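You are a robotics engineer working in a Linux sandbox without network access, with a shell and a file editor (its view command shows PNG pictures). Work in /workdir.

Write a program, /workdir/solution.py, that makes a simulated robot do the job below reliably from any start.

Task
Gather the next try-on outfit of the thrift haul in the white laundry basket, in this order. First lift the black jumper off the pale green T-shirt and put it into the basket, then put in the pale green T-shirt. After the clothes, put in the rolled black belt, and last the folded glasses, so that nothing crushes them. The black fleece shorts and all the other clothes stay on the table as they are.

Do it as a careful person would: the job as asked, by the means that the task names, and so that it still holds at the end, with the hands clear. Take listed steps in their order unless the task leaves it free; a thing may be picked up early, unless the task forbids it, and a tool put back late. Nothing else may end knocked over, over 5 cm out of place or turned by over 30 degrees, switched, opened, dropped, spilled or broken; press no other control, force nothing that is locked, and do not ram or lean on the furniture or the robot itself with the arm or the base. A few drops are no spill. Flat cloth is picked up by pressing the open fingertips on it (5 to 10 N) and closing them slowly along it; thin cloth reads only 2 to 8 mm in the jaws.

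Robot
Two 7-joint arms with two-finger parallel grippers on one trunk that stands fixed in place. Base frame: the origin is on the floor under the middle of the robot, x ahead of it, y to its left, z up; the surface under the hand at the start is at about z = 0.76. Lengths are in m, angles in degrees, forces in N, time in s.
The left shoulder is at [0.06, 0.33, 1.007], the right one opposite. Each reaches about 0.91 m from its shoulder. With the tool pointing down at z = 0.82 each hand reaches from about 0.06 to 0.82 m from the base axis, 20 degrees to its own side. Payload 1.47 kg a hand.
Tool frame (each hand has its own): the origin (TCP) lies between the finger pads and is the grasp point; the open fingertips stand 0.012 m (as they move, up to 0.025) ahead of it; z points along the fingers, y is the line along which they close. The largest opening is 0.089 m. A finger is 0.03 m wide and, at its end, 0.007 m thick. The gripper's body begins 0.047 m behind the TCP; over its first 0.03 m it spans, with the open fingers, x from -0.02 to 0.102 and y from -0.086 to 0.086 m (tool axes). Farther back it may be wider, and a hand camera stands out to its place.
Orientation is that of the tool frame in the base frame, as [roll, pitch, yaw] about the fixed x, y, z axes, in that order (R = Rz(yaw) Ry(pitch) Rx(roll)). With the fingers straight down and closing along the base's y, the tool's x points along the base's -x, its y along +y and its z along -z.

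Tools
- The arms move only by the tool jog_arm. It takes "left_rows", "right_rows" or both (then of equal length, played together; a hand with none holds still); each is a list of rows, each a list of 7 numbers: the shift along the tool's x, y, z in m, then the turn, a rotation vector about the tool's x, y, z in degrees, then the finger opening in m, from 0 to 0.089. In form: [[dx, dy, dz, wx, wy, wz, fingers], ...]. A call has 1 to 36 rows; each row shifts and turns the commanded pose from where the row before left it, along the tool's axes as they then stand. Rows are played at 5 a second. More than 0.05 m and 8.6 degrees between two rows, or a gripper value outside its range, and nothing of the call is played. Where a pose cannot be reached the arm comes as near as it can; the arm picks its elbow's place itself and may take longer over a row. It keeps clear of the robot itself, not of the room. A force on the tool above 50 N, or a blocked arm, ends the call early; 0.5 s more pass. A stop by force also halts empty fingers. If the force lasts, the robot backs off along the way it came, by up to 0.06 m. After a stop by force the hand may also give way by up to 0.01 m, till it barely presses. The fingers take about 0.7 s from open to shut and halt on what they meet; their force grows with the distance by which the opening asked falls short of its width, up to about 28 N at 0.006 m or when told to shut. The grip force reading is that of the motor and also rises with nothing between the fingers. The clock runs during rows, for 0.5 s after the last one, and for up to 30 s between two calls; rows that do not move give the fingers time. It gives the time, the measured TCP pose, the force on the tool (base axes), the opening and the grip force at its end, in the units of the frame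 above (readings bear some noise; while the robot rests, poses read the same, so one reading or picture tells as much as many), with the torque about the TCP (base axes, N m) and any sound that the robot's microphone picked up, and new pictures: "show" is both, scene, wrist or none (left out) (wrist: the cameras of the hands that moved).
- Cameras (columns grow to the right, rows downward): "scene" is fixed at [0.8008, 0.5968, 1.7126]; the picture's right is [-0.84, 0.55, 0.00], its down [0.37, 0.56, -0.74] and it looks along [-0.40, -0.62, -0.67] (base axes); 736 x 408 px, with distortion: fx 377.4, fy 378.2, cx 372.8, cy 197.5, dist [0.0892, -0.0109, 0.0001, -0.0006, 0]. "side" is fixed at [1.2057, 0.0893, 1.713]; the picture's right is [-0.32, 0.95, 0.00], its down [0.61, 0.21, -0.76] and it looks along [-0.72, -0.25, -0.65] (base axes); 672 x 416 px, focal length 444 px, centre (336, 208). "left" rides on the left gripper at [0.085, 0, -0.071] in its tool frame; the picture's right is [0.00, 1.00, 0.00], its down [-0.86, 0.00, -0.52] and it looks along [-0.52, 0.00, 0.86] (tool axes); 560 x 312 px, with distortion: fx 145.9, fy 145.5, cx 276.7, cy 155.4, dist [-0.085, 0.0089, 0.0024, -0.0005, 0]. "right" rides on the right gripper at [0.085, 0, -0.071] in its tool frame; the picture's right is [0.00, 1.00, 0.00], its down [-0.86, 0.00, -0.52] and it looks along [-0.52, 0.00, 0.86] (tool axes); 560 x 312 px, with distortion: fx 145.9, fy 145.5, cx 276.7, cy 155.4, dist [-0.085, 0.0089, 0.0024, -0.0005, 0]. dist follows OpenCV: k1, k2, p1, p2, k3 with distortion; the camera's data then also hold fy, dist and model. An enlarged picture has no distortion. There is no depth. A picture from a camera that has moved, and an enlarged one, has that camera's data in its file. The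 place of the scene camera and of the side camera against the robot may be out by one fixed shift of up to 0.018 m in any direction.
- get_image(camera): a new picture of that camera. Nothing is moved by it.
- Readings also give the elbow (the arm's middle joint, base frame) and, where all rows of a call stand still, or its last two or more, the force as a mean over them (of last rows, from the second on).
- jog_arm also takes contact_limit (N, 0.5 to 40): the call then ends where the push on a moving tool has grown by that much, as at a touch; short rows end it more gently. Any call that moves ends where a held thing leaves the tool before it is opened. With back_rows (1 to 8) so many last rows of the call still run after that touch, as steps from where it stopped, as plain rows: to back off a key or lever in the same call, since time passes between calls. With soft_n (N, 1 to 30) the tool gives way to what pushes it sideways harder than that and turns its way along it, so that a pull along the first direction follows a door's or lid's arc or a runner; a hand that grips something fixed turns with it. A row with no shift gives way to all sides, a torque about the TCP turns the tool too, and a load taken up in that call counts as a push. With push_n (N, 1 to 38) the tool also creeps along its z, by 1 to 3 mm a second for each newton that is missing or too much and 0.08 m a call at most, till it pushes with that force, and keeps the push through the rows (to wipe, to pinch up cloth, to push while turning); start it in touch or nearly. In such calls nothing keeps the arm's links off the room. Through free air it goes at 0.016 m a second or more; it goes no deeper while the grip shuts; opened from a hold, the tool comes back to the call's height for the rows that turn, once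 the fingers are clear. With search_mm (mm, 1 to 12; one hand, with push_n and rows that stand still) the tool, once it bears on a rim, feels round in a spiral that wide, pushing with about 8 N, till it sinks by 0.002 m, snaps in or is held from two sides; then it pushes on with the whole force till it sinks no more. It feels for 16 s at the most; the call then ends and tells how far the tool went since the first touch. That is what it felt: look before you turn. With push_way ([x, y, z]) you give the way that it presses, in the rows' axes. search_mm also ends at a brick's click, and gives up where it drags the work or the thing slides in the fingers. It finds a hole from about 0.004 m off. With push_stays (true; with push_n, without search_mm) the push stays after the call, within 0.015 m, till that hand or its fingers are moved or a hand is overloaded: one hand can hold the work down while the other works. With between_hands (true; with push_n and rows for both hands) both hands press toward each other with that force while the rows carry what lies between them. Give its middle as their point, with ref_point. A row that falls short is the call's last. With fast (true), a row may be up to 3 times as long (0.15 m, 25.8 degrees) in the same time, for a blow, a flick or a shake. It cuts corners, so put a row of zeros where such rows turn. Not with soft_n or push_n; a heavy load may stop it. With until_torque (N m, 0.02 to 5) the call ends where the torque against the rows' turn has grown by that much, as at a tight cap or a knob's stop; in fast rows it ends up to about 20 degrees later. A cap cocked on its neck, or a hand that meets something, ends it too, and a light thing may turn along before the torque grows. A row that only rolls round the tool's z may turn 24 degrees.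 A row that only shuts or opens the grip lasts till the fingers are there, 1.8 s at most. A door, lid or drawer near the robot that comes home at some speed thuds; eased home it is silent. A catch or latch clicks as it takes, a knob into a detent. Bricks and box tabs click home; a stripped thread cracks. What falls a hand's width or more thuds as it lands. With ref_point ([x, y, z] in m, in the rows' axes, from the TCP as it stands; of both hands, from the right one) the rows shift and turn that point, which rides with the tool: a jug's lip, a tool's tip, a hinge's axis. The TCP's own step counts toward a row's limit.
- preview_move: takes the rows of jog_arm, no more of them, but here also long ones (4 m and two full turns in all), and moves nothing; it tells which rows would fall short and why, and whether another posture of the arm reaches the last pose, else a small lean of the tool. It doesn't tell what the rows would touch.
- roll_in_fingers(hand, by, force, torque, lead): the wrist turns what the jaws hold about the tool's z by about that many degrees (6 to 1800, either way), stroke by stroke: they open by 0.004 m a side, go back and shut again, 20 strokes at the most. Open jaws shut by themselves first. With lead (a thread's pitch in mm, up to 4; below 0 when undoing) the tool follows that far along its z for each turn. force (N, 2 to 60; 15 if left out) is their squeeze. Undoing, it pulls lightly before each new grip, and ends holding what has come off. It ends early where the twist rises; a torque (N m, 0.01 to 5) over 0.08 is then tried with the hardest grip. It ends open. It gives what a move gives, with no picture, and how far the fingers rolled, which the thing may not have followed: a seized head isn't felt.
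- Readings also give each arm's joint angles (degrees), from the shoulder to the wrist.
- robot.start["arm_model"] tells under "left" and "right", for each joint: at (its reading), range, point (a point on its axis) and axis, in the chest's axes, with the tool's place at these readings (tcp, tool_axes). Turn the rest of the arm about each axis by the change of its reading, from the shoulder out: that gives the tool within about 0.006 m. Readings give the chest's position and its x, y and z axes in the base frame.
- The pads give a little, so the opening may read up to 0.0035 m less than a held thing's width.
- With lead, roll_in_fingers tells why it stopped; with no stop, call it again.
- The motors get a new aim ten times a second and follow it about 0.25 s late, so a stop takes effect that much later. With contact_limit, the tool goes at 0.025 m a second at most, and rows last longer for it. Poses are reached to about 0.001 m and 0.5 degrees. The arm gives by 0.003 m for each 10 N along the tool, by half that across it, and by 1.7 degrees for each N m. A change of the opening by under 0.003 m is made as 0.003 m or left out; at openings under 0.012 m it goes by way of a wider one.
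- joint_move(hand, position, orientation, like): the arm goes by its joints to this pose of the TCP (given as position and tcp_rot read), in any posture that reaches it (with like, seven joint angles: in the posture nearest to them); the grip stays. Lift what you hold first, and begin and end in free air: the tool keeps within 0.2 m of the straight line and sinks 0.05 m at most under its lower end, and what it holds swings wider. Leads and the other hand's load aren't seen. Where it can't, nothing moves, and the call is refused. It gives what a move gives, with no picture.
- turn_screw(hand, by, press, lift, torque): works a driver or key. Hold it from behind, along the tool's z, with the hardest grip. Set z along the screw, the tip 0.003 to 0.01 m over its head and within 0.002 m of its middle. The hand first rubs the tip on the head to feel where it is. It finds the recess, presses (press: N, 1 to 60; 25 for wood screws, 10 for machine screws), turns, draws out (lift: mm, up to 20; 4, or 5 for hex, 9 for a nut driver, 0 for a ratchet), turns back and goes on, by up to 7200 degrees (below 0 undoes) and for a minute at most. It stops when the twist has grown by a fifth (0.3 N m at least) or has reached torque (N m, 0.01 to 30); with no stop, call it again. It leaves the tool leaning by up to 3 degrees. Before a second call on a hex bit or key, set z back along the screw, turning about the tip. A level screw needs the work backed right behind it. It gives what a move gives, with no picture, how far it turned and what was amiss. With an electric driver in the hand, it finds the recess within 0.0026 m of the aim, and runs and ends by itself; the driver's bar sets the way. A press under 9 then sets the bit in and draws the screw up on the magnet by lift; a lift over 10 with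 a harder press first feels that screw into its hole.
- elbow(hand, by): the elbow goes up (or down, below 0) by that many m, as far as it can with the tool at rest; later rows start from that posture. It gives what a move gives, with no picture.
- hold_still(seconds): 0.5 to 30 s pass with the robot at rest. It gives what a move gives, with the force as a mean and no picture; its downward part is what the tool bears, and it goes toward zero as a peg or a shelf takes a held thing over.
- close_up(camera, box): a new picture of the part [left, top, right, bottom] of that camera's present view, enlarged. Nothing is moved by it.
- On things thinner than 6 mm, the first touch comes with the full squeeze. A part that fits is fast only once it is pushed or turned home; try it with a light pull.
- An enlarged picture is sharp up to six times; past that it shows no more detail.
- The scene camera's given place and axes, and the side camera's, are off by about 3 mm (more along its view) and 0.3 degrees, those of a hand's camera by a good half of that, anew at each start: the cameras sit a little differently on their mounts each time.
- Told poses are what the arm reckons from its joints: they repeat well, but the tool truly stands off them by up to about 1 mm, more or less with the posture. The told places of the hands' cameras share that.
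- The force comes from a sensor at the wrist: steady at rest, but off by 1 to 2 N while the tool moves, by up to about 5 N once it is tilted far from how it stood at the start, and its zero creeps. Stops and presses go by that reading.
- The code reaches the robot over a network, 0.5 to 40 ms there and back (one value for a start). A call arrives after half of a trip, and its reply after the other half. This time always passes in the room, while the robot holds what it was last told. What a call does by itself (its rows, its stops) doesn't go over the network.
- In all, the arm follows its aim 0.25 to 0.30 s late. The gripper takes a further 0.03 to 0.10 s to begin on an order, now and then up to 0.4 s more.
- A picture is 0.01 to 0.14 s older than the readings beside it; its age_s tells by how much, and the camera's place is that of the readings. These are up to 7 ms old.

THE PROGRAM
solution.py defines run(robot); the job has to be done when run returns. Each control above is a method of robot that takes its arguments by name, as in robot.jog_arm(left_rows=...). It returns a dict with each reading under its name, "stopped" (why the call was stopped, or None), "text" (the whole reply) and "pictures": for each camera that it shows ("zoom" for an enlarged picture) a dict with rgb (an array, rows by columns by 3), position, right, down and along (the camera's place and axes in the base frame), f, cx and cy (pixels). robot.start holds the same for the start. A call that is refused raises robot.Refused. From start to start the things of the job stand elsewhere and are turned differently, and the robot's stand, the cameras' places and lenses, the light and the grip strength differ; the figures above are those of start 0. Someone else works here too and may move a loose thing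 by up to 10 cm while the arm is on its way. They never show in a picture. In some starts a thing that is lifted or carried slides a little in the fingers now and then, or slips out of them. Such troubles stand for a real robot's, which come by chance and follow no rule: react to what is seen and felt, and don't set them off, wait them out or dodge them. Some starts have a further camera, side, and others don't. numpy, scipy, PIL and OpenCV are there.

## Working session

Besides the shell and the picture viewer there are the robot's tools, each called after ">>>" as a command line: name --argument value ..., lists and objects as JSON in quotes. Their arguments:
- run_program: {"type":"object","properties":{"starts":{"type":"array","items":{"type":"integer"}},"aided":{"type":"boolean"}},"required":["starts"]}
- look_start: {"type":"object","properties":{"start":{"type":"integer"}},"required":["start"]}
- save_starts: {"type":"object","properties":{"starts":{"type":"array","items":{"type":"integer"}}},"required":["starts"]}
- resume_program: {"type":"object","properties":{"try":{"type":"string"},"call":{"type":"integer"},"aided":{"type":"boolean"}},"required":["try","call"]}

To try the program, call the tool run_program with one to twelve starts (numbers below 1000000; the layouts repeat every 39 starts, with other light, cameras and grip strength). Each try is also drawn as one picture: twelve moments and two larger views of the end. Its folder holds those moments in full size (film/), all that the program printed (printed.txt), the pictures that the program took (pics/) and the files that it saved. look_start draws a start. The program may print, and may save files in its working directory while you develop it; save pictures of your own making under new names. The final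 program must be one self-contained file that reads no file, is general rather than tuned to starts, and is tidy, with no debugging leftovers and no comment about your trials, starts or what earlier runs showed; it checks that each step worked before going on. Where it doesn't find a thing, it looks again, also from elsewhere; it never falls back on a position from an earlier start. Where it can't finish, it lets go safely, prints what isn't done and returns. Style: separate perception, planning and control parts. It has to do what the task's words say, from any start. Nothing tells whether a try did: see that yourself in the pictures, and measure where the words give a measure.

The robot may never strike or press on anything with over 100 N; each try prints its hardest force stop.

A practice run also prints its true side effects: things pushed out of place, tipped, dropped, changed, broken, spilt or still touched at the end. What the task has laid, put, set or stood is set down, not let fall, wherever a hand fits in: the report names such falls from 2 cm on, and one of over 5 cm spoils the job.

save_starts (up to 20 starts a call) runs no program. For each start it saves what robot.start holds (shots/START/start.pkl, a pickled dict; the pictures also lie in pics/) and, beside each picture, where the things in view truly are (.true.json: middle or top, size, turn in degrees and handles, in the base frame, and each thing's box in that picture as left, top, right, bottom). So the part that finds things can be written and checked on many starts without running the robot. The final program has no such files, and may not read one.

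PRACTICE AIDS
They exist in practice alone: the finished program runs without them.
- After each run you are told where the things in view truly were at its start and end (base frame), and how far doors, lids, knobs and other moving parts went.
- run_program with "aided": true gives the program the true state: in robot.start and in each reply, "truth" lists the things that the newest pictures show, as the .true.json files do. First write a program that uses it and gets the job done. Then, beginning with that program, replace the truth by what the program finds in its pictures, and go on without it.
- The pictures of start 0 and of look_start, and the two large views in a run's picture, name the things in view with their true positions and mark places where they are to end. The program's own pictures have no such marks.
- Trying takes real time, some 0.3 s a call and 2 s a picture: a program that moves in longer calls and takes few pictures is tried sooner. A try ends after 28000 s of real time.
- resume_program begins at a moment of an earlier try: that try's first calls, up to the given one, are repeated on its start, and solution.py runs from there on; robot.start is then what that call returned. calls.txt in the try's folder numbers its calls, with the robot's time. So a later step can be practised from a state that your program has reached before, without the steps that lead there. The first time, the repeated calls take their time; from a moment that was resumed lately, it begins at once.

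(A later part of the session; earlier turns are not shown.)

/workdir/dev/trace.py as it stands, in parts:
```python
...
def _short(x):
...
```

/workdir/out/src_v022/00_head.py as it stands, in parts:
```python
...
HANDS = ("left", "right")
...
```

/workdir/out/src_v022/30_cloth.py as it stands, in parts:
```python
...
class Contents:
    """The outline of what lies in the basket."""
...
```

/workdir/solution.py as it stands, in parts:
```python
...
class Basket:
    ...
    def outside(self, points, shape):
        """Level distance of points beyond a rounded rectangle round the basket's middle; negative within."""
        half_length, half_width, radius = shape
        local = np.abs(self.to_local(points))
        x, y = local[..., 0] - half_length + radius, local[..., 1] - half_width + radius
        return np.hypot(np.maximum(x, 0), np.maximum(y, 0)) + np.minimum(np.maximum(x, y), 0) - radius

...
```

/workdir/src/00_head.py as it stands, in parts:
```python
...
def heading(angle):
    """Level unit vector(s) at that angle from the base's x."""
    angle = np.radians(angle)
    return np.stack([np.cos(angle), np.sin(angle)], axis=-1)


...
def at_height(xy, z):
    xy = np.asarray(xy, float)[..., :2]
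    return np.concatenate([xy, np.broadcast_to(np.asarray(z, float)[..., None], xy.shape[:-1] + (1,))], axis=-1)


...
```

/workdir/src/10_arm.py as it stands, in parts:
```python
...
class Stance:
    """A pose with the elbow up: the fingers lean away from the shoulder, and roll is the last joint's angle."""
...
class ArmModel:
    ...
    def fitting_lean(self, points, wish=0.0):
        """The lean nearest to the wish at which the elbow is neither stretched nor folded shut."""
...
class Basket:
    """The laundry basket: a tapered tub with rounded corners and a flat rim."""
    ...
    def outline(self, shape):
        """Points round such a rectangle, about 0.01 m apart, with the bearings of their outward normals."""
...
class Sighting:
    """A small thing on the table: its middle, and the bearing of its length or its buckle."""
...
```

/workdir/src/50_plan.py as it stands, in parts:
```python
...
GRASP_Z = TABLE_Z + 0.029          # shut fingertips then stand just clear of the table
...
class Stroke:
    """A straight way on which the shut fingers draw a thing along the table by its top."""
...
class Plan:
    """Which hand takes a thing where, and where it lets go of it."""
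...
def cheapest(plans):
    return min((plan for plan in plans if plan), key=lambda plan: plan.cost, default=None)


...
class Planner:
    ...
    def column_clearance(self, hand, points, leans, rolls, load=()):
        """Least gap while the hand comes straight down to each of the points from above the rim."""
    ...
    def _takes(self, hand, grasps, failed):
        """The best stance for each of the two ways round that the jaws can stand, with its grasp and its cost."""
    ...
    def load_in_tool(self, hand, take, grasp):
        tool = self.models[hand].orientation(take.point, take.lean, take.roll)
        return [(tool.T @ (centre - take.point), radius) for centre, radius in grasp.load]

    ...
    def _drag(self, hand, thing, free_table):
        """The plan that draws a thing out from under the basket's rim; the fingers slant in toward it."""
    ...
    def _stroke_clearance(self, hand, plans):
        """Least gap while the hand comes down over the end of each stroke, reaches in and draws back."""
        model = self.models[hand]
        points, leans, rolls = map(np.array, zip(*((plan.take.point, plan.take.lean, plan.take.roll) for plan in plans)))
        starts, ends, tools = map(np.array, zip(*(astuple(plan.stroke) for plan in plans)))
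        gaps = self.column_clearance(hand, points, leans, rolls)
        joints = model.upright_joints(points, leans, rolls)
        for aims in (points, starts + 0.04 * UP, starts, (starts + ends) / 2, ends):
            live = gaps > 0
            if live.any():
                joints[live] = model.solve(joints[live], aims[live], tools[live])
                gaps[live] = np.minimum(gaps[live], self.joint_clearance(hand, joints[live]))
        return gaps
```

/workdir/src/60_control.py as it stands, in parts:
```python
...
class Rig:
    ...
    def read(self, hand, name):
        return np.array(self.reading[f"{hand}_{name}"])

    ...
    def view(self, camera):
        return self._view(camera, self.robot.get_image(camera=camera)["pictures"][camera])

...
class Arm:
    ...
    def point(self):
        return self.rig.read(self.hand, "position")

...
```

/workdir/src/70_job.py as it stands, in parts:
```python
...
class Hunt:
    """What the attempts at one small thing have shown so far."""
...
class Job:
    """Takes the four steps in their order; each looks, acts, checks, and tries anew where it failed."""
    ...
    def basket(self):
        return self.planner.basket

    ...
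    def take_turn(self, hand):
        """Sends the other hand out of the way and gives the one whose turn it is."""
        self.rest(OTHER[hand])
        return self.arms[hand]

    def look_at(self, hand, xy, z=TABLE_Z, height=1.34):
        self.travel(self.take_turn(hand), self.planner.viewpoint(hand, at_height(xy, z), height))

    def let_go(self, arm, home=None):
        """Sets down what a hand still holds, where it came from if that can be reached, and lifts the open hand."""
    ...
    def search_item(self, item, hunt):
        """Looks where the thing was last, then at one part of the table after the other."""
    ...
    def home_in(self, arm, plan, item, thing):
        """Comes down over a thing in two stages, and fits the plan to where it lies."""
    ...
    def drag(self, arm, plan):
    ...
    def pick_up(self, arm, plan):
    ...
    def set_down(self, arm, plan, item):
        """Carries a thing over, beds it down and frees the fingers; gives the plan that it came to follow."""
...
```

```bash
cd /workdir && python - <<'EOF'
import re
p='src/50_plan.py'
s=open(p).read()
old="""        points, leans, rolls = map(np.array, zip(*((plan.take.point, plan.take.lean, plan.take.roll) for plan in plans)))
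"""
new="""        points, leans, rolls = map(np.array, zip(*(astuple(plan.take) for plan in plans)))
"""
assert old in s
open(p,'w').write(s.replace(old,new))
EOF
awk 'length>120{print FILENAME": "FNR}' src/*.py; cat dev/plan_test.py; cat dev/drag_test.py; cat dev/exp_edge.py; cat dev/only_small.py; cat dev/trace.py; cat dev/spy.py
```

```text
"""plans every layout with a synthetic heap; draws the basket's contents"""
import sys,time; sys.path.insert(0,'/workdir/dev')
from lib import *
class Fake:
    def __init__(s): s.discs=[]
    def depth(s,l): return np.max([r-np.linalg.norm(l-c,axis=-1) for c,r in s.discs],axis=0)
ims=[]
for i in (STARTS if len(sys.argv)<2 else map(int,sys.argv[1:])):
    s=shot(i); T=truth(i); models={h:ArmModel(h,s) for h in HANDS}; P=Planner(models,tb(T)); B=P.basket
    c0=np.array(T['black jumper']['centre'][:2]); free=np.mgrid[-.25:.02:.02, -.12:.15:.02].reshape(2, -1).T + c0
    free=free[B.outside(free,Basket.RIM)>.1]
    g=P.garment([Pinch(at_height(c0+d,.8),90.,(np.hypot(*d)/.05)**2) for d in np.mgrid[-.08:.05:.02,-.08:.03:.02].reshape(2,-1).T],.55); P.contents=Fake()
    hc=B.to_local(.6*g.put.point+.4*g.entry.point); hc[1]*=.5; P.contents.discs.append((hc,.145))
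    o=['%s e%s p%s c%.1f'%(g.hand[0],np.round(100*B.to_local(g.entry.point)).astype(int),np.round(100*B.to_local(g.put.point)).astype(int),g.cost)]
    im=np.full((170,250,3),255,'u1'); px=lambda l:(int(125+500*l[0]),int(85-500*l[1]))
    cv2.polylines(im,[np.array([px(B.to_local(p)) for p in B.outline(Basket.FLOOR)[0]])],True,(0,0,0)); cv2.circle(im,px(hc),72,(0,150,0),1)
    for name in ('rolled belt','folded glasses'):
        t=T[name]; xy=ring(t) if 'belt' in name else np.array(t['centre'][:2]); G=grasps_of_belt if 'belt' in name else grasps_of_glasses
        th=Sighting(xy,t['yaw']); txt=''; 'belt' in name and P.keep_room_for_glasses()
        for d in range(4):
            t0=time.time(); p=P.small_thing(th,G(th),free,(),d); dt=time.time()-t0
            txt+='%s%s%.1f '%(p.hand[0],{'basket':'','relay':'>','drag':'D'}[p.kind],p.cost) if p else 'NONE'
            if not p or p.kind=='basket': break
            m=models[p.hand]; turn=0 if p.kind=='drag' else bearing((m.orientation(p.put.point,p.put.lean,p.put.roll)@m.orientation(p.take.point,p.take.lean,p.take.roll).T)[:,0])
            th=Sighting(p.put.point[:2],th.angle+turn)
        if p and p.kind=='basket':
            m=models[p.hand]; R=m.orientation(p.put.point,p.put.lean,p.put.roll); L=[(B.to_local(p.put.point+R@c),r) for c,r in P.load_in_tool(p.hand,p.take,p.grasp)]
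            txt+='ov%.0f'%(100*max(P.contents.depth(c)+r for c,r in L))
            for c,r in L: cv2.circle(im,px(c),int(500*r),(0,0,255) if 'belt' in name else (255,0,0),1)
            P.note_laid(th,p)
        o.append(txt)
    print(i,' | '.join(o),'%.1fs'%dt,flush=True); ims.append(lab(im,str(i)))
mont(ims,7,'/workdir/out/a.png')
"""for places along the basket's wall: which plan is there?"""
import sys,time; sys.path.insert(0,'/workdir/dev')
from lib import *
class Fake:
    def depth(s,l): return -.05+np.zeros(np.shape(l)[:-1])
ims=[]
for i in map(int,sys.argv[1:]):
    s=shot(i); T=truth(i); M={h:ArmModel(h,s) for h in HANDS}; B=tb(T); P=Planner(M,B); P.contents=Fake()
    c0=np.array(T['black jumper']['centre'][:2]); free=np.mgrid[-.25:.06:.02, -.3:.15:.02].reshape(2, -1).T + c0; free=free[B.outside(free,Basket.RIM)>.1]
    im=np.full((260,300,3),255,'u1'); px=lambda p:(int(90-230*p[1]),int(250-230*p[0]))
    cv2.polylines(im,[np.array([px(p) for p in B.outline(Basket.RIM)[0]])],True,(0,0,0))
    for p in free: cv2.circle(im,px(p),1,(200,200,200),-1)
    for h in HANDS: cv2.circle(im,px(M[h].shoulder),4,(0,0,0),-1)
    W,N=B.outline(Basket.FLOOR); t0=time.time(); k=0
    for d in (.046,.11):
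        for w,n in list(zip(W,N))[::6]:
            xy=w+d*heading(n)
            if xy[1]<B.centre[1]-.05: continue
            p=cheapest(P._drag(h,Sighting(xy,0.),free) for h in HANDS); k+=1
            cv2.circle(im,px(xy),3,(0,0,255) if p is None else (0,160,0) if p.hand=='left' else (255,0,0),-1)
    ims.append(lab(im,'%d %.2fs'%(i,(time.time()-t0)/k)))
mont(ims,5,'/workdir/out/a.png')


# ---- dev: first stands the belt on its edge somewhere, then does the normal job ----
_gi = Job.gather_item
def _tip(self, item, rng):
    hunt = Hunt(); thing = self.search_item(item, hunt)
    if thing is None or thing.top > .82: return
    takes = self.planner._takes('left', item.grasps(thing), ())
    if not takes: return
    take, grasp, _ = min(takes, key=lambda t: t[2])
    plan = Plan('left', take, take, 0, grasp=grasp); arm = self.take_turn('left'); m = arm.model
    self.home_in(arm, plan, item, thing); self.pick_up(arm, plan)
    want = rng.choice([0.03, 0.05, 0.08, 0.12, 0.2]); opts = []
    for x in np.arange(.40, .70, .02):
        for y in np.arange(-.3, .3, .02):
            p = np.array([x, y, .845]); o = self.basket.outside(p, Basket.RIM)
            if o < 0.02 or np.linalg.norm(self.pile.outline - p[:2], axis=1).min() > .15 or x > self.pile.place[0] - .03: continue
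            roll = rng.choice([-35., -20., 20., 35.])
            if not .52 < m.polar(p)[1] < .72: continue
            if self.planner.clearance('left', at_height(np.tile(p[:2], (6, 1)), np.linspace(.845, 1.14, 6)), 74., roll).min() > .012: opts.append((abs(o - want) + .02 * rng.random(), p, roll))
    if not opts: self.let_go(arm, plan.take); return
    _, p, roll = min(opts, key=lambda o: o[0]); st = Stance(p, 74., roll)
    self.clear_rim(arm); m.fitting_lean = lambda q, wish=0.: np.asarray(wish, float)
    arm.glide(m.stance(at_height(p, HOVER_Z), 74., roll)); arm.straighten(); arm.glide(st, step=.03)
    arm.set_jaws(WIDE_OPEN, rows=3)
    a, out, _ = m.polar(p); arm.glide(m.stance(m.place(a, out - .07, .89), 74., roll), step=.015); self.clear_rim(arm)
    arm.glide(Stance(m.place(a, .5, 1.2), 20., 0.)); del m.fitting_lean
    self.rig.view('scene'); SPY[0].log('TIPPED', want, _tr('rolled belt'))
def _gather(self, item):
    if item.name == 'rolled belt':
        rng = np.random.default_rng(int(1e5 * abs(self.rig.robot.start['left_position'][0])))
        for k in range(3):
            try: _tip(self, item, rng)
            except Trouble as e: SPY[0].log('tip trouble', e); self.arms['left'].model.__dict__.pop('fitting_lean', None); self.let_go(self.arms['left'])
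            if SPY[0].truth['rolled belt']['tilt'] > 30: break
        SPY[0].log('EXPERIMENT OVER')
    return _gi(self, item)
Job.gather_item = _gather
Job.ATTEMPTS = 6
def _skip(self, g):
    if self.pile.place is None: self.pile.jumper(self.first_views['left'], self.basket)
    return True
Job.gather_garment = _skip


# ---- dev tracing ----
import functools, time as _time
def _short(x):
    if isinstance(x, (float, np.floating)): return '%.3f' % x
    if isinstance(x, np.ndarray): return str(np.round(x, 3).tolist()) if x.size < 5 else 'arr%d' % len(x)
    if isinstance(x, Stance): return '(%s l%.0f r%.0f)' % (_short(x.point), x.lean, x.roll)
    if isinstance(x, Plan): return 'Plan(%s %s %s->%s c%.1f)' % (x.hand, x.kind, _short(x.take), _short(x.put), x.cost)
    if isinstance(x, Sighting): return 'S(%s %.0f s%.2f%s)' % (_short(x.xy), x.angle, x.score, ' EDGE' * (x.top > .82))
    if isinstance(x, Basket): return 'B(%s %.1f)' % (_short(x.centre), x.yaw)
    if isinstance(x, Pinch): return 'P(%s %.0f)' % (_short(x.point), x.closing)
    if isinstance(x, (list, tuple)): return '[' + ' '.join(_short(y) for y in x[:3]) + (' ..%d' % len(x) if len(x) > 3 else '') + ']'
    return str(x)
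SPY = []
def _traced(owner, name, after=None):
    f = owner[name] if isinstance(owner, dict) else getattr(owner, name)
    @functools.wraps(f)
    def g(*a, **k):
        try: r = f(*a, **k)
        except Trouble as e:
            SPY[0].log('!!', name, type(e).__name__, e); raise
        SPY[0].log(name, _short(r) if r is not None else '', after(*a) if after else ''); return r
    if isinstance(owner, dict): owner[name] = g
    else: setattr(owner, name, g)
def _arm(a, *r): return '%s %s w%.4f F%.1f t%.0f' % (a.hand[0], _short(a.point), a.width, a.rig.read(a.hand, 'wrist_force')[2], a.rig.reading['clock'])
def _tr(n):
    t = SPY[0].truth.get(n)
    return '' if t is None else 'T(%s %s tilt %s)' % (t['centre'], t.get('yaw'), t.get('tilt'))
for _n in ('cloth_in_basket', 'covers', 'free_places'): _traced(globals(), _n)
_traced(globals(), 'find_belts', lambda *a: _tr('rolled belt')); _traced(globals(), 'find_glasses', lambda *a: _tr('folded glasses'))
for _n in ('jumper', 't_shirt', 't_shirt_gone'): _traced(Pile, _n)
for _n in ('garment', 'small_thing'): _traced(Planner, _n)
for _n in ('feel', 'grip', 'pinch_cloth', 'set_jaws', 'draw'): _traced(Arm, _n, _arm)
for _n in ('pinch_up', 'lay_in_basket', 'home_in', 'pick_up', 'drag', 'let_go'): _traced(Job, _n, lambda j, a, *r: _arm(a))
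_traced(BasketWatch, 'place'); _traced(Job, 'locate_basket', lambda j: _short(j.basket) + _tr('laundry basket'))
_traced(Job, 'set_down', lambda j, a, p, it: _tr(it.name))
for _n in ('gather_garment', 'gather_item'): _traced(Job, _n, lambda j, it: it.name)
_run = run
def run(robot):
    SPY.append(Spy(robot)); _run(SPY[0])


import json
class Spy:
    """dev only: logs every call, with the truth where given"""
    def __init__(self, robot):
        self._r = robot; self.start = robot.start; self.Refused = robot.Refused; self.n = 0
        self.truth = {t['name']: t for t in robot.start.get('truth', [])}
        self.f = open('calls.jsonl', 'w'); self.logf = open('log.txt', 'w')
    def log(self, *a): print(self.n, *a, file=self.logf, flush=True)
    def __getattr__(self, name):
        def call(**k):
            self.n += 1
            try: r = getattr(self._r, name)(**k)
            except self.Refused as e:
                self.log('REFUSED', name, str(e)[:200]); raise
            for t in r.get('truth', []): self.truth[t['name']] = t
            d = {a: b for a, b in r.items() if a not in ('pictures', 'text')}
            d.update(n=self.n, tool=name, args={a: b for a, b in k.items() if 'rows' not in a})
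            print(json.dumps(d, default=lambda o: np.asarray(o).tolist()), file=self.f, flush=True)
            if r.get('stopped') and 'changed by as much' not in r['stopped']: self.log('STOPPED', r['stopped'])
            for a in r:
                if 'reach' in a or 'sound' in a or 'short' in a: self.log('NOTE', a, r[a])
            return r
        return call
```

```bash
cd /workdir && cat src/30_cloth.py src/35_small.py
```

```text
# -- the clothes --------------------------------------------------------------

class Colours:
    """A map sorted by colour. Colours are taken against the table's own, which undoes light and colour cast."""

    def __init__(self, view, centre, half, z, pitch=0.004):
        self.chart = chart = Map([view], centre, half, z, pitch)
        red, green, blue = chart.logs(0.003) - self.table_logs(view)[:, None, None]
        light, over_red, over_blue = (red + green + blue) / 3, green - red, green - blue
        self.black = chart.seen & (light < -1.0)
        self.green = (chart.seen & (light > -0.9) & (over_red > 0.06) & (over_blue < 0.5)
                      & (over_red + 0.6 * over_blue > 0.115))
        self.bare = chart.seen & (light > -0.7) & (np.abs(over_red) < 0.15) & (np.abs(over_blue) < 0.25) & ~self.green

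    @staticmethod
    def table_logs(view):
        """The prevailing light colour in front of the robot."""
        chart = Map([view], (0.58, -0.08), 0.40, TABLE_Z, 0.008)
        logs = chart.logs(0.004)[:, chart.seen] if chart.seen.any() else np.log(view.rgb.reshape(-1, 3).T + 6.0)
        logs = logs[:, logs.mean(axis=0) >= np.percentile(logs.mean(axis=0), 45)]
        return np.median(logs - logs.mean(axis=0), axis=1) + np.median(logs.mean(axis=0))


def pinches_on(chart, cloth, middle, z, margin=0.045):
    """Places well within a piece of cloth, the nearer its middle the better; the jaws close across its length."""
    inset = chart.inset(cloth)
    spread = np.cov(chart.xy[cloth].T)
    across = bearing(np.linalg.eigh(spread)[1][:, 0])
    sparse = np.zeros_like(cloth)
    sparse[::4, ::4] = True
    chosen = sparse & (inset >= min(margin, 0.7 * inset.max()))
    costs = (np.linalg.norm(chart.xy[chosen] - middle, axis=1) / 0.05) ** 2
    order = np.argsort(costs)[:70]
    return [Pinch(at_height(xy, z), across, cost) for xy, cost in zip(chart.xy[chosen][order], costs[order])]


class Pile:
    """Finds the two garments on the table, and tells the jumper from the other black clothes."""

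    CENTRE, HALF = (0.62, 0.0), 0.62

    def __init__(self):
        self.others = None       # the other black clothes, as the first look showed them
        self.place = None        # where the jumper lay on the T-shirt
        self.outline = None      # points round the part of the table that the two covered
        self.touched = False

    def forget_if_untouched(self):
        if not self.touched:
            self.others = None

    def _sort(self, view, basket):
        colours = Colours(view, self.CENTRE, self.HALF, TABLE_Z + 0.03)
        chart = colours.chart
        on_table = (chart.xy[..., 0] > 0.22) & ~basket.screens(view.position, at_height(chart.xy, TABLE_Z + 0.03))
        return chart, chart.opened(colours.black & on_table, 0.02), chart.opened(colours.green & on_table, 0.007)

    def jumper(self, view, basket):
        chart, black, green = self._sort(view, basket)
        if self.others is None:
            return self._first_look(chart, black, green)
        cloth = chart.patches(chart.opened(black & ~self.others, 0.046), 0.02)
        cloth = [patch for patch in cloth if chart.xy[patch][:, 0].mean() > 0.3]
        if not cloth:
            return []
        return pinches_on(chart, cloth[0], chart.xy[cloth[0]].mean(axis=0), TABLE_Z + 0.04)

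    def _first_look(self, chart, black, green):
        """The jumper is the black cloth by the green; the rest of the black reaches away to one side of it."""
        black = chart.opened(black, 0.046)
        beside_black = chart.inset(~black) < 0.03
        strips = [patch for patch in chart.patches(green, 0.001) if (patch & beside_black).any()]
        if not strips:
            return []
        from_green = chart.inset(~strips[0])
        heaps = [patch for patch in chart.patches(black, 0.04) if from_green[patch].min() < 0.03]
        if not heaps:
            return []
        heap = heaps[0]
        middle = chart.xy[heap & (from_green < 0.19)].mean(axis=0)
        along = np.linalg.eigh(np.cov(chart.xy[heap].T))[1][:, 1]
        along *= np.sign(along @ (chart.xy[heap].mean(axis=0) - chart.xy[strips[0]].mean(axis=0)))
        beyond = (chart.xy - middle) @ along
        if chart.seen[np.linalg.norm(chart.xy - middle, axis=-1) < 0.16].mean() < 0.95:
            return []
        self.place = middle
        self.others = (beyond > 0.085) & (chart.inset(~heap) < 0.06)
        self.outline = chart.xy[(heap & (beyond < 0.085)) | strips[0]][::7]
        return [pinch for pinch in pinches_on(chart, heap, middle, TABLE_Z + 0.04, 0.07)
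                if (pinch.point[:2] - middle) @ along < 0.025]

    def t_shirt(self, view, basket):
        chart, _, green = self._sort(view, basket)
        cloth = chart.patches(chart.opened(chart.closed(green, 0.012), 0.015), 0.008)
        if not cloth:
            return []
        return pinches_on(chart, cloth[0], chart.xy[cloth[0]].mean(axis=0), TABLE_Z + 0.015)

    def t_shirt_gone(self, views, basket):
        """Whether the table shows bare where the T-shirt lay, and no camera shows the T-shirt there."""
        bare, green = [0.0], [0.0]
        for view in views:
            colours = Colours(view, self.place, 0.08, TABLE_Z + 0.015)
            visible = ~basket.screens(view.position, at_height(colours.chart.xy, TABLE_Z))
            bare.append(np.mean(colours.bare & visible))
            green.append(np.mean(colours.green))
        return max(bare) > 0.8 and max(green) < 0.1


def covers(view, point, colour):
    """Whether cloth of that colour lies all round a point, as far as the view shows it."""
    colours = Colours(view, point, 0.028, point[2])
    seen = colours.chart.seen
    return seen.mean() < 0.3 or getattr(colours, colour)[seen].mean() > 0.7


def free_places(view, thing, known_table, basket):
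    """Places with bare table all round them once a thing is lifted, between points known to be on the table."""
    colours = Colours(view, Pile.CENTRE, Pile.HALF, TABLE_Z)
    chart = colours.chart
    bare = colours.bare | (np.linalg.norm(chart.xy - thing.xy, axis=-1) < 0.09)
    corners = np.vstack([thing.xy, known_table, basket.outline(Basket.FLOOR)[0]])
    table = np.zeros(chart.seen.shape, np.uint8)
    cells = ((corners - chart.xy[0, 0]) / chart.pitch)[:, ::-1].astype(np.int32)
    cv2.fillConvexPoly(table, cv2.convexHull(np.ascontiguousarray(cells)), 1)
    room = (chart.inset(bare) > 0.085) & (chart.inset(table) > 0.05) & (basket.outside(chart.xy, Basket.RIM) > 0.1)
    return chart.xy[::5, ::5][room[::5, ::5]]


def cloth_in_basket(view, basket, colour):
    """The area of one colour that shows within the basket, and pinches on what of it lies over the rim."""
    colours = Colours(view, basket.centre, 0.36, Basket.RIM_Z, 0.002)
    chart, cloth = colours.chart, getattr(colours, colour)
    within = chart.opened(cloth, 0.008) & (basket.outside(chart.xy, Basket.MOUTH) < 0)
    points, normals = basket.outline(np.mean([Basket.RIM, Basket.MOUTH], axis=0))
    covered = np.all([chart.at(cloth, points + step * heading(normals)) > 0.5 for step in (-0.006, 0.0, 0.006)], axis=0)
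    width = ndimage.uniform_filter1d(covered.astype(float), 9, mode="wrap")
    over = np.flatnonzero(covered & np.roll(covered, 1))
    return chart.area(within), [Pinch(at_height(points[i], Basket.RIM_Z + 0.005), normals[i] + 90.0,
                                      6 * (width.max() - width[i]), leeway=25.0) for i in over]


class Contents:
    """The outline of what lies in the basket."""

    def __init__(self, view, basket):
        z = Basket.FLOOR_Z + 0.04
        colours = Colours(view, basket.centre, 0.32, z)
        self.basket, self.chart = basket, colours.chart
        chart, eye = self.chart, view.position
        at_rim = chart.xy + (eye[:2] - chart.xy) * (Basket.RIM_Z - z) / (eye[2] - z)
        hidden = ~chart.seen | (basket.outside(at_rim, Basket.MOUTH) > 0)
        filled = chart.opened(colours.black | colours.green, 0.008) & (basket.outside(chart.xy, Basket.FLOOR) < 0.02)
        filled = chart.closed(filled | hidden, 0.012)
        self.depths = chart.inset(filled) - chart.inset(~filled)

    def depth(self, local):
        """How far points, given in the basket's own axes, lie within it; negative on the bare floor."""
        return self.chart.at(self.depths, self.basket.to_base(local))


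# -- the belt and the glasses -------------------------------------------------

BELT_RADIUS = 0.0415
BELT_WIDTH = 0.038
BELT_TOP = TABLE_Z + BELT_WIDTH


def hat(chart, image, radius, dark=True):
    """By how much things narrower than twice the radius are darker, or else lighter, than their surroundings."""
    return cv2.morphologyEx(np.asarray(image, np.float32), cv2.MORPH_BLACKHAT if dark else cv2.MORPH_TOPHAT,
                            disc(radius / chart.pitch))


def mean_under(image, kernel):
    return cv2.filter2D(image.astype(np.float32), -1, (kernel / kernel.sum()).astype(np.float32),
                        borderType=cv2.BORDER_CONSTANT)


def open_table(chart, views, basket):
    """Cells of a map that are seen, that lie in front of the robot and that the basket does not screen."""
    screened = basket.screens(views[0].position, at_height(chart.xy, TABLE_Z + 0.02))
    return chart.seen & (chart.xy[..., 0] > 0.15) & ~screened


def find_belts(views, centre, half, basket):
    """Dark rings of windings of the roll's size, the likeliest first; failing those, a roll that stands on its edge."""
    chart = Map(views, centre, half, BELT_TOP, 0.0012)
    visible = open_table(chart, views, basket)
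    if not visible.any():
        return []
    light = chart.logs(0.0007).mean(axis=0)
    dark = light < np.percentile(light[visible], 75) - 0.5
    offsets = chart.offsets(BELT_RADIUS + 0.003)
    radii, angles = np.linalg.norm(offsets, axis=-1), np.degrees(np.arctan2(offsets[..., 1], offsets[..., 0]))
    ring = (radii > 0.021) & (radii < BELT_RADIUS + 0.002)
    kernels = (np.moveaxis(heading(2 * angles), -1, 0) * ring / ring.sum()).astype(np.float32)
    field = edge_field(chart, 0.0007, 35.0)
    score = sum(cv2.filter2D(part.astype(np.float32), -1, kernel) for part, kernel in zip(field, kernels))
    score *= visible & (mean_under(dark & chart.seen, ring) > 0.6 * mean_under(chart.seen, ring))
    found = []
    while score.max() > 0.33 and len(found) < 3:
        near, value = chart.peak(score)
        middle = middle_of_windings(chart, field, near)
        found.append(Sighting(middle, buckle_bearing(views, middle), value, period=360.0))
        score[np.linalg.norm(chart.xy - near, axis=-1) < 0.07] = 0.0
    return found or rolls_on_edge(views, centre, half, basket)


def middle_of_windings(chart, field, near):
    """The point through which the normals of the windings pass."""
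    offsets = chart.xy - near
    radii = np.linalg.norm(offsets, axis=-1)
    ring = (radii > 0.023) & (radii < BELT_RADIUS + 0.002)
    angles = np.degrees(np.arctan2(field[1][ring], field[0][ring])) / 2
    tangents = heading(angles + 90.0)
    misses = np.sum(tangents * offsets[ring], axis=1)
    shift = np.zeros(2)
    for _ in range(4):
        weights = np.hypot(*field[:, ring]) ** 2 / (1 + ((misses - tangents @ shift) / 0.004) ** 2)
        shift = np.linalg.lstsq(tangents * weights[:, None], misses * weights, rcond=None)[0]
    return near + shift


def rolls_on_edge(views, centre, half, basket):
    """Patches, darker and greyer than the table all round them, that have the outline of a roll on its edge."""
    chart = Map(views, centre, half, TABLE_Z + BELT_RADIUS, 0.0025)
    visible = open_table(chart, views, basket)
    red, _, blue = chart.logs(0.0012)
    shade = 2 * red - blue
    darker, found = hat(chart, shade, 0.055), []
    for least in (0.45, 0.6, 0.8, 1.0):
        dark = ndimage.binary_fill_holes(chart.closed((darker > least) & visible, 0.005))
        for blob in chart.patches(chart.opened(dark, 0.005), 0.0022):
            middle, angle, misfit = fit_roll_on_edge(chart.xy[blob], views[0].position)
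            gap = chart.inset(~blob)
            around = shade[visible & (gap > 0.01) & (gap < 0.03)]
            if misfit < 0.0045 and len(around) and np.mean(around > np.median(shade[blob]) + 0.35) > 0.85:
                found.append(Sighting(middle, angle, -misfit, top=TABLE_Z + 2 * BELT_RADIUS))
    return sorted(found, key=lambda roll: -roll.score)[:1]


def fit_roll_on_edge(points, eye):
    """Middle, bearing and misfit of the roll that covers those points, seen from an eye, at its axis's height."""
    directions, angles = heading(np.arange(0, 360, 15)), np.arange(0.0, 180.0, 2.0)
    middle = points.mean(axis=0)
    axis = at_height(middle, TABLE_Z + BELT_RADIUS)
    rims = np.array([[x, side * BELT_WIDTH / 2, z] for x, z in BELT_RADIUS * directions for side in (-1, 1)])
    rays = axis + np.array([rims @ turn_z(angle).T for angle in angles]) - eye
    outlines = (eye + rays * (axis[2] - eye[2]) / rays[..., 2:])[..., :2]
    misses = (outlines @ directions.T).max(axis=1) - (points @ directions.T).max(axis=0)
    shifts = misses @ directions * 2 / len(directions)
    misfits = np.sqrt(np.mean((misses - shifts @ directions.T) ** 2, axis=1))
    best = np.argmin(misfits)
    return middle - shifts[best], float(angles[best]), float(misfits[best])


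def buckle_bearing(views, middle):
    """The bearing in which thin golden bars stand out from the roll and end after a buckle's length."""
    chart = Map(views, middle, 0.13, TABLE_Z + 0.02, 0.001)
    red, green, blue = chart.logs(0.0007, grain=20.0)
    golden, brown = hat(chart, green - blue, 0.004, dark=False), hat(chart, red - green, 0.004, dark=False)
    thin = hat(chart, green, 0.003) + hat(chart, green, 0.003, dark=False)
    bars = golden + 0.2 * thin - np.maximum(brown - 0.5 * golden, 0)
    bars = chart.smooth(np.clip(bars, 0, 0.2) * (chart.inset(chart.seen) > 0.003), 0.003)
    angles = np.arange(0.0, 360.0, 2.0)

    def strength(first, last):
        rays = middle + np.arange(first, last, 0.002)[:, None, None] * heading(angles)
        return ndimage.gaussian_filter1d(chart.at(bars, rays).mean(axis=0), 2.5, mode="wrap")

    return float(angles[np.argmax(np.sqrt(strength(0.052, 0.066) * strength(0.066, 0.08)) - 0.7 * strength(0.1, 0.12))])


def find_glasses(views, centre, half, basket):
    """Thin brown lines that fill a box of the glasses' size and leave the ground round it bare, the likeliest first."""
    chart = Map(views, centre, half, TABLE_Z + 0.025, 0.0015)
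    lines = brown_lines(chart, open_table(chart, views, basket))
    coarse = Map(views[:1], centre, half - 0.005, TABLE_Z, 0.004)
    density = chart.at(chart.smooth(lines, 0.003), coarse.xy)
    offsets, angles, scores = coarse.offsets(0.125), np.arange(0.0, 180.0, 7.5), []
    for angle in angles:
        along, across = offsets @ heading(angle), np.abs(offsets @ heading(angle + 90.0))
        beside = np.abs(along) < 0.07
        front, back = (mean_under(density, beside & (across < 0.025) & (side * along > 0)) for side in (1, -1))
        beyond = mean_under(density, (np.abs(np.abs(along) - 0.1) < 0.02) & (across < 0.035))
        flanks = mean_under(density, beside & (np.abs(across - 0.048) < 0.012))
        scores.append(np.sqrt(np.maximum(front * back, 0)) - 1.5 * beyond - 0.7 * flanks)
    score, found = np.max(scores, axis=0), []
    while score.max() > 0.13 and len(found) < 3:
        near, value = coarse.peak(score)
        angle = angles[np.argmax(scores, axis=0).flat[np.argmax(score)]]
        found.append(Sighting(*centred_on(chart.xy[lines > 0.5], near, angle), value))
        score[np.linalg.norm(coarse.xy - near, axis=-1) < 0.09] = 0.0
    return found


def brown_lines(chart, visible):
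    """From 0 to 1, how clearly each cell is part of a thin line that is darker and browner than a dull ground."""
    red, green, blue = chart.logs(0.001, grain=20.0)
    brown, thin = hat(chart, red - green, 0.006, dark=False), hat(chart, blue, 0.006)
    lines = np.clip(np.minimum((brown - 0.02) / 0.04, (thin - 0.05) / 0.1), 0, 1) * (chart.inset(visible) > 0.004)
    gaudy = chart.opened(red - green > 0.65, 0.006)
    labels, _ = ndimage.label(lines > 0.2, np.ones((3, 3)))
    speck = np.bincount(labels.ravel())[labels] * chart.pitch ** 2 < 0.00004
    return lines * (~speck & (chart.inset(~gaudy) > 0.015))


def centred_on(points, middle, angle):
    """Middle and bearing of the points that lie in a box of the glasses' size, given roughly."""
    for _ in range(2):
        axes = heading([angle, angle + 90.0])
        within = points[np.all(np.abs((points - middle) @ axes.T) < [0.085, 0.034], axis=1)]
        if len(within) < 10:
            break
        angle += wrapped(bearing(np.linalg.eigh(np.cov(within.T))[1][:, 1]) - angle, 180.0)
        axes = heading([angle, angle + 90.0])
        middle = np.percentile(within @ axes.T, [3, 97], axis=0).mean(axis=0) @ axes
    return middle, angle
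```

```bash
cd /workdir && cat > dev/exp_wall.py <<'EOF'


# ---- dev: first pushes the belt against the basket's wall, then does the normal job ----
_gi = Job.gather_item
def _to_wall(self, item, rng):
    hunt = Hunt(); thing = self.search_item(item, hunt)
    if thing is None or thing.top > .82: return False
    P, B = self.planner, self.basket
    takes = [(h, *t) for h in HANDS for t in P._takes(h, item.grasps(thing), ())]
    if not takes: return True
    W, N = B.outline(Basket.FLOOR); opts = []
    for w, n in list(zip(W, N))[::4]:
        xy = w + .05 * heading(n)
        if xy[1] < B.centre[1] - .05: continue
        d = cheapest(P._drag(h, Sighting(xy, 0.), self.free_table) for h in HANDS)
        if not d: continue
        goal = d.take.point[:2]
        for h, take, grasp, c in takes:
            m = P.models[h]; p = at_height(goal, GRASP_Z); l = float(m.fitting_lean(p, take.lean))
            if abs(l - take.lean) < 8 and P.column_clearance(h, p, l, take.roll, P.load_in_tool(h, take, grasp))[0] > .02:
                opts.append((c - 3 * (d.hand == 'right') - 4 * rng.random(), Plan(h, take, Stance(p, l, take.roll), 0, grasp=grasp, kind='relay'), d, xy))
    if not opts: SPY[0].log('no wall options'); return True
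    _, plan, d, xy = min(opts, key=lambda o: o[0])
    SPY[0].log('WALL', _short(plan), _short(d), _short(xy))
    arm = self.take_turn(plan.hand)
    try:
        self.home_in(arm, plan, item, thing); self.pick_up(arm, plan); self.set_down(arm, plan, item)
    except Trouble as e:
        SPY[0].log('wall trouble', e); self.let_go(arm, plan.take); return False
    d.stroke = Stroke(d.stroke.end, d.stroke.start, d.stroke.tool)
    try: self.drag(self.take_turn(d.hand), d)
    except Trouble as e: SPY[0].log('push trouble', e); self.let_go(self.arms[d.hand])
    self.rig.view('scene'); SPY[0].log('PUSHED', _short(xy), _tr('rolled belt'))
    return True
def _gather(self, item):
    if item.name == 'rolled belt':
        self.look_at("right", self.basket.centre, Basket.RIM_Z, 1.40)
        self.planner.contents = Contents(self.rig.view("right"), self.basket)
        rng = np.random.default_rng(int(1e5 * abs(self.rig.robot.start['left_position'][0])))
        for k in range(3):
            if _to_wall(self, item, rng): break
        SPY[0].log('EXPERIMENT OVER')
    return _gi(self, item)
Job.gather_item = _gather
Job.ATTEMPTS = 8
EOF
time python dev/plan_test.py 13 16 27 28 1 26
```

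```text
13 l e[-9  0] p[-9  0] c0.0 | lD7.1 l1.4 ov4 | l2.1 ov4 0.9s
16 r e[9 0] p[4 0] c2.0 | lD7.1 r1.0 ov-1 | r0.9 ov-0 1.2s
27 l e[10  1] p[9 0] c0.0 | lD7.1 r2.1 ov5 | l>4.1 r0.6 ov-3 0.7s
28 r e[9 0] p[9 0] c0.0 | r1.1 ov-2 | r1.0 ov-1 0.8s
1 r e[-9  0] p[-9  0] c0.0 | r1.0 ov0 | r0.5 ov-0 1.0s
26 r e[9 0] p[9 0] c0.9 | r1.8 ov4 | r0.7 ov-5 0.4s
real	0m24.176s
user	0m21.175s
sys	0m0.507s
```

```bash
cd /workdir && python - <<'EOF'
p='dev/exp_wall.py'
s=open(p).read()
s=s.replace("    if not takes: return True\n","    if not takes or B.outside(thing.xy, Basket.RIM) < .06: return True\n")
open(p,'w').write(s)
EOF
cat src/*.py dev/spy.py dev/trace.py dev/exp_wall.py > solution.py && python -c "import ast;ast.parse(open('solution.py').read())"
```

```text
(no output)
```

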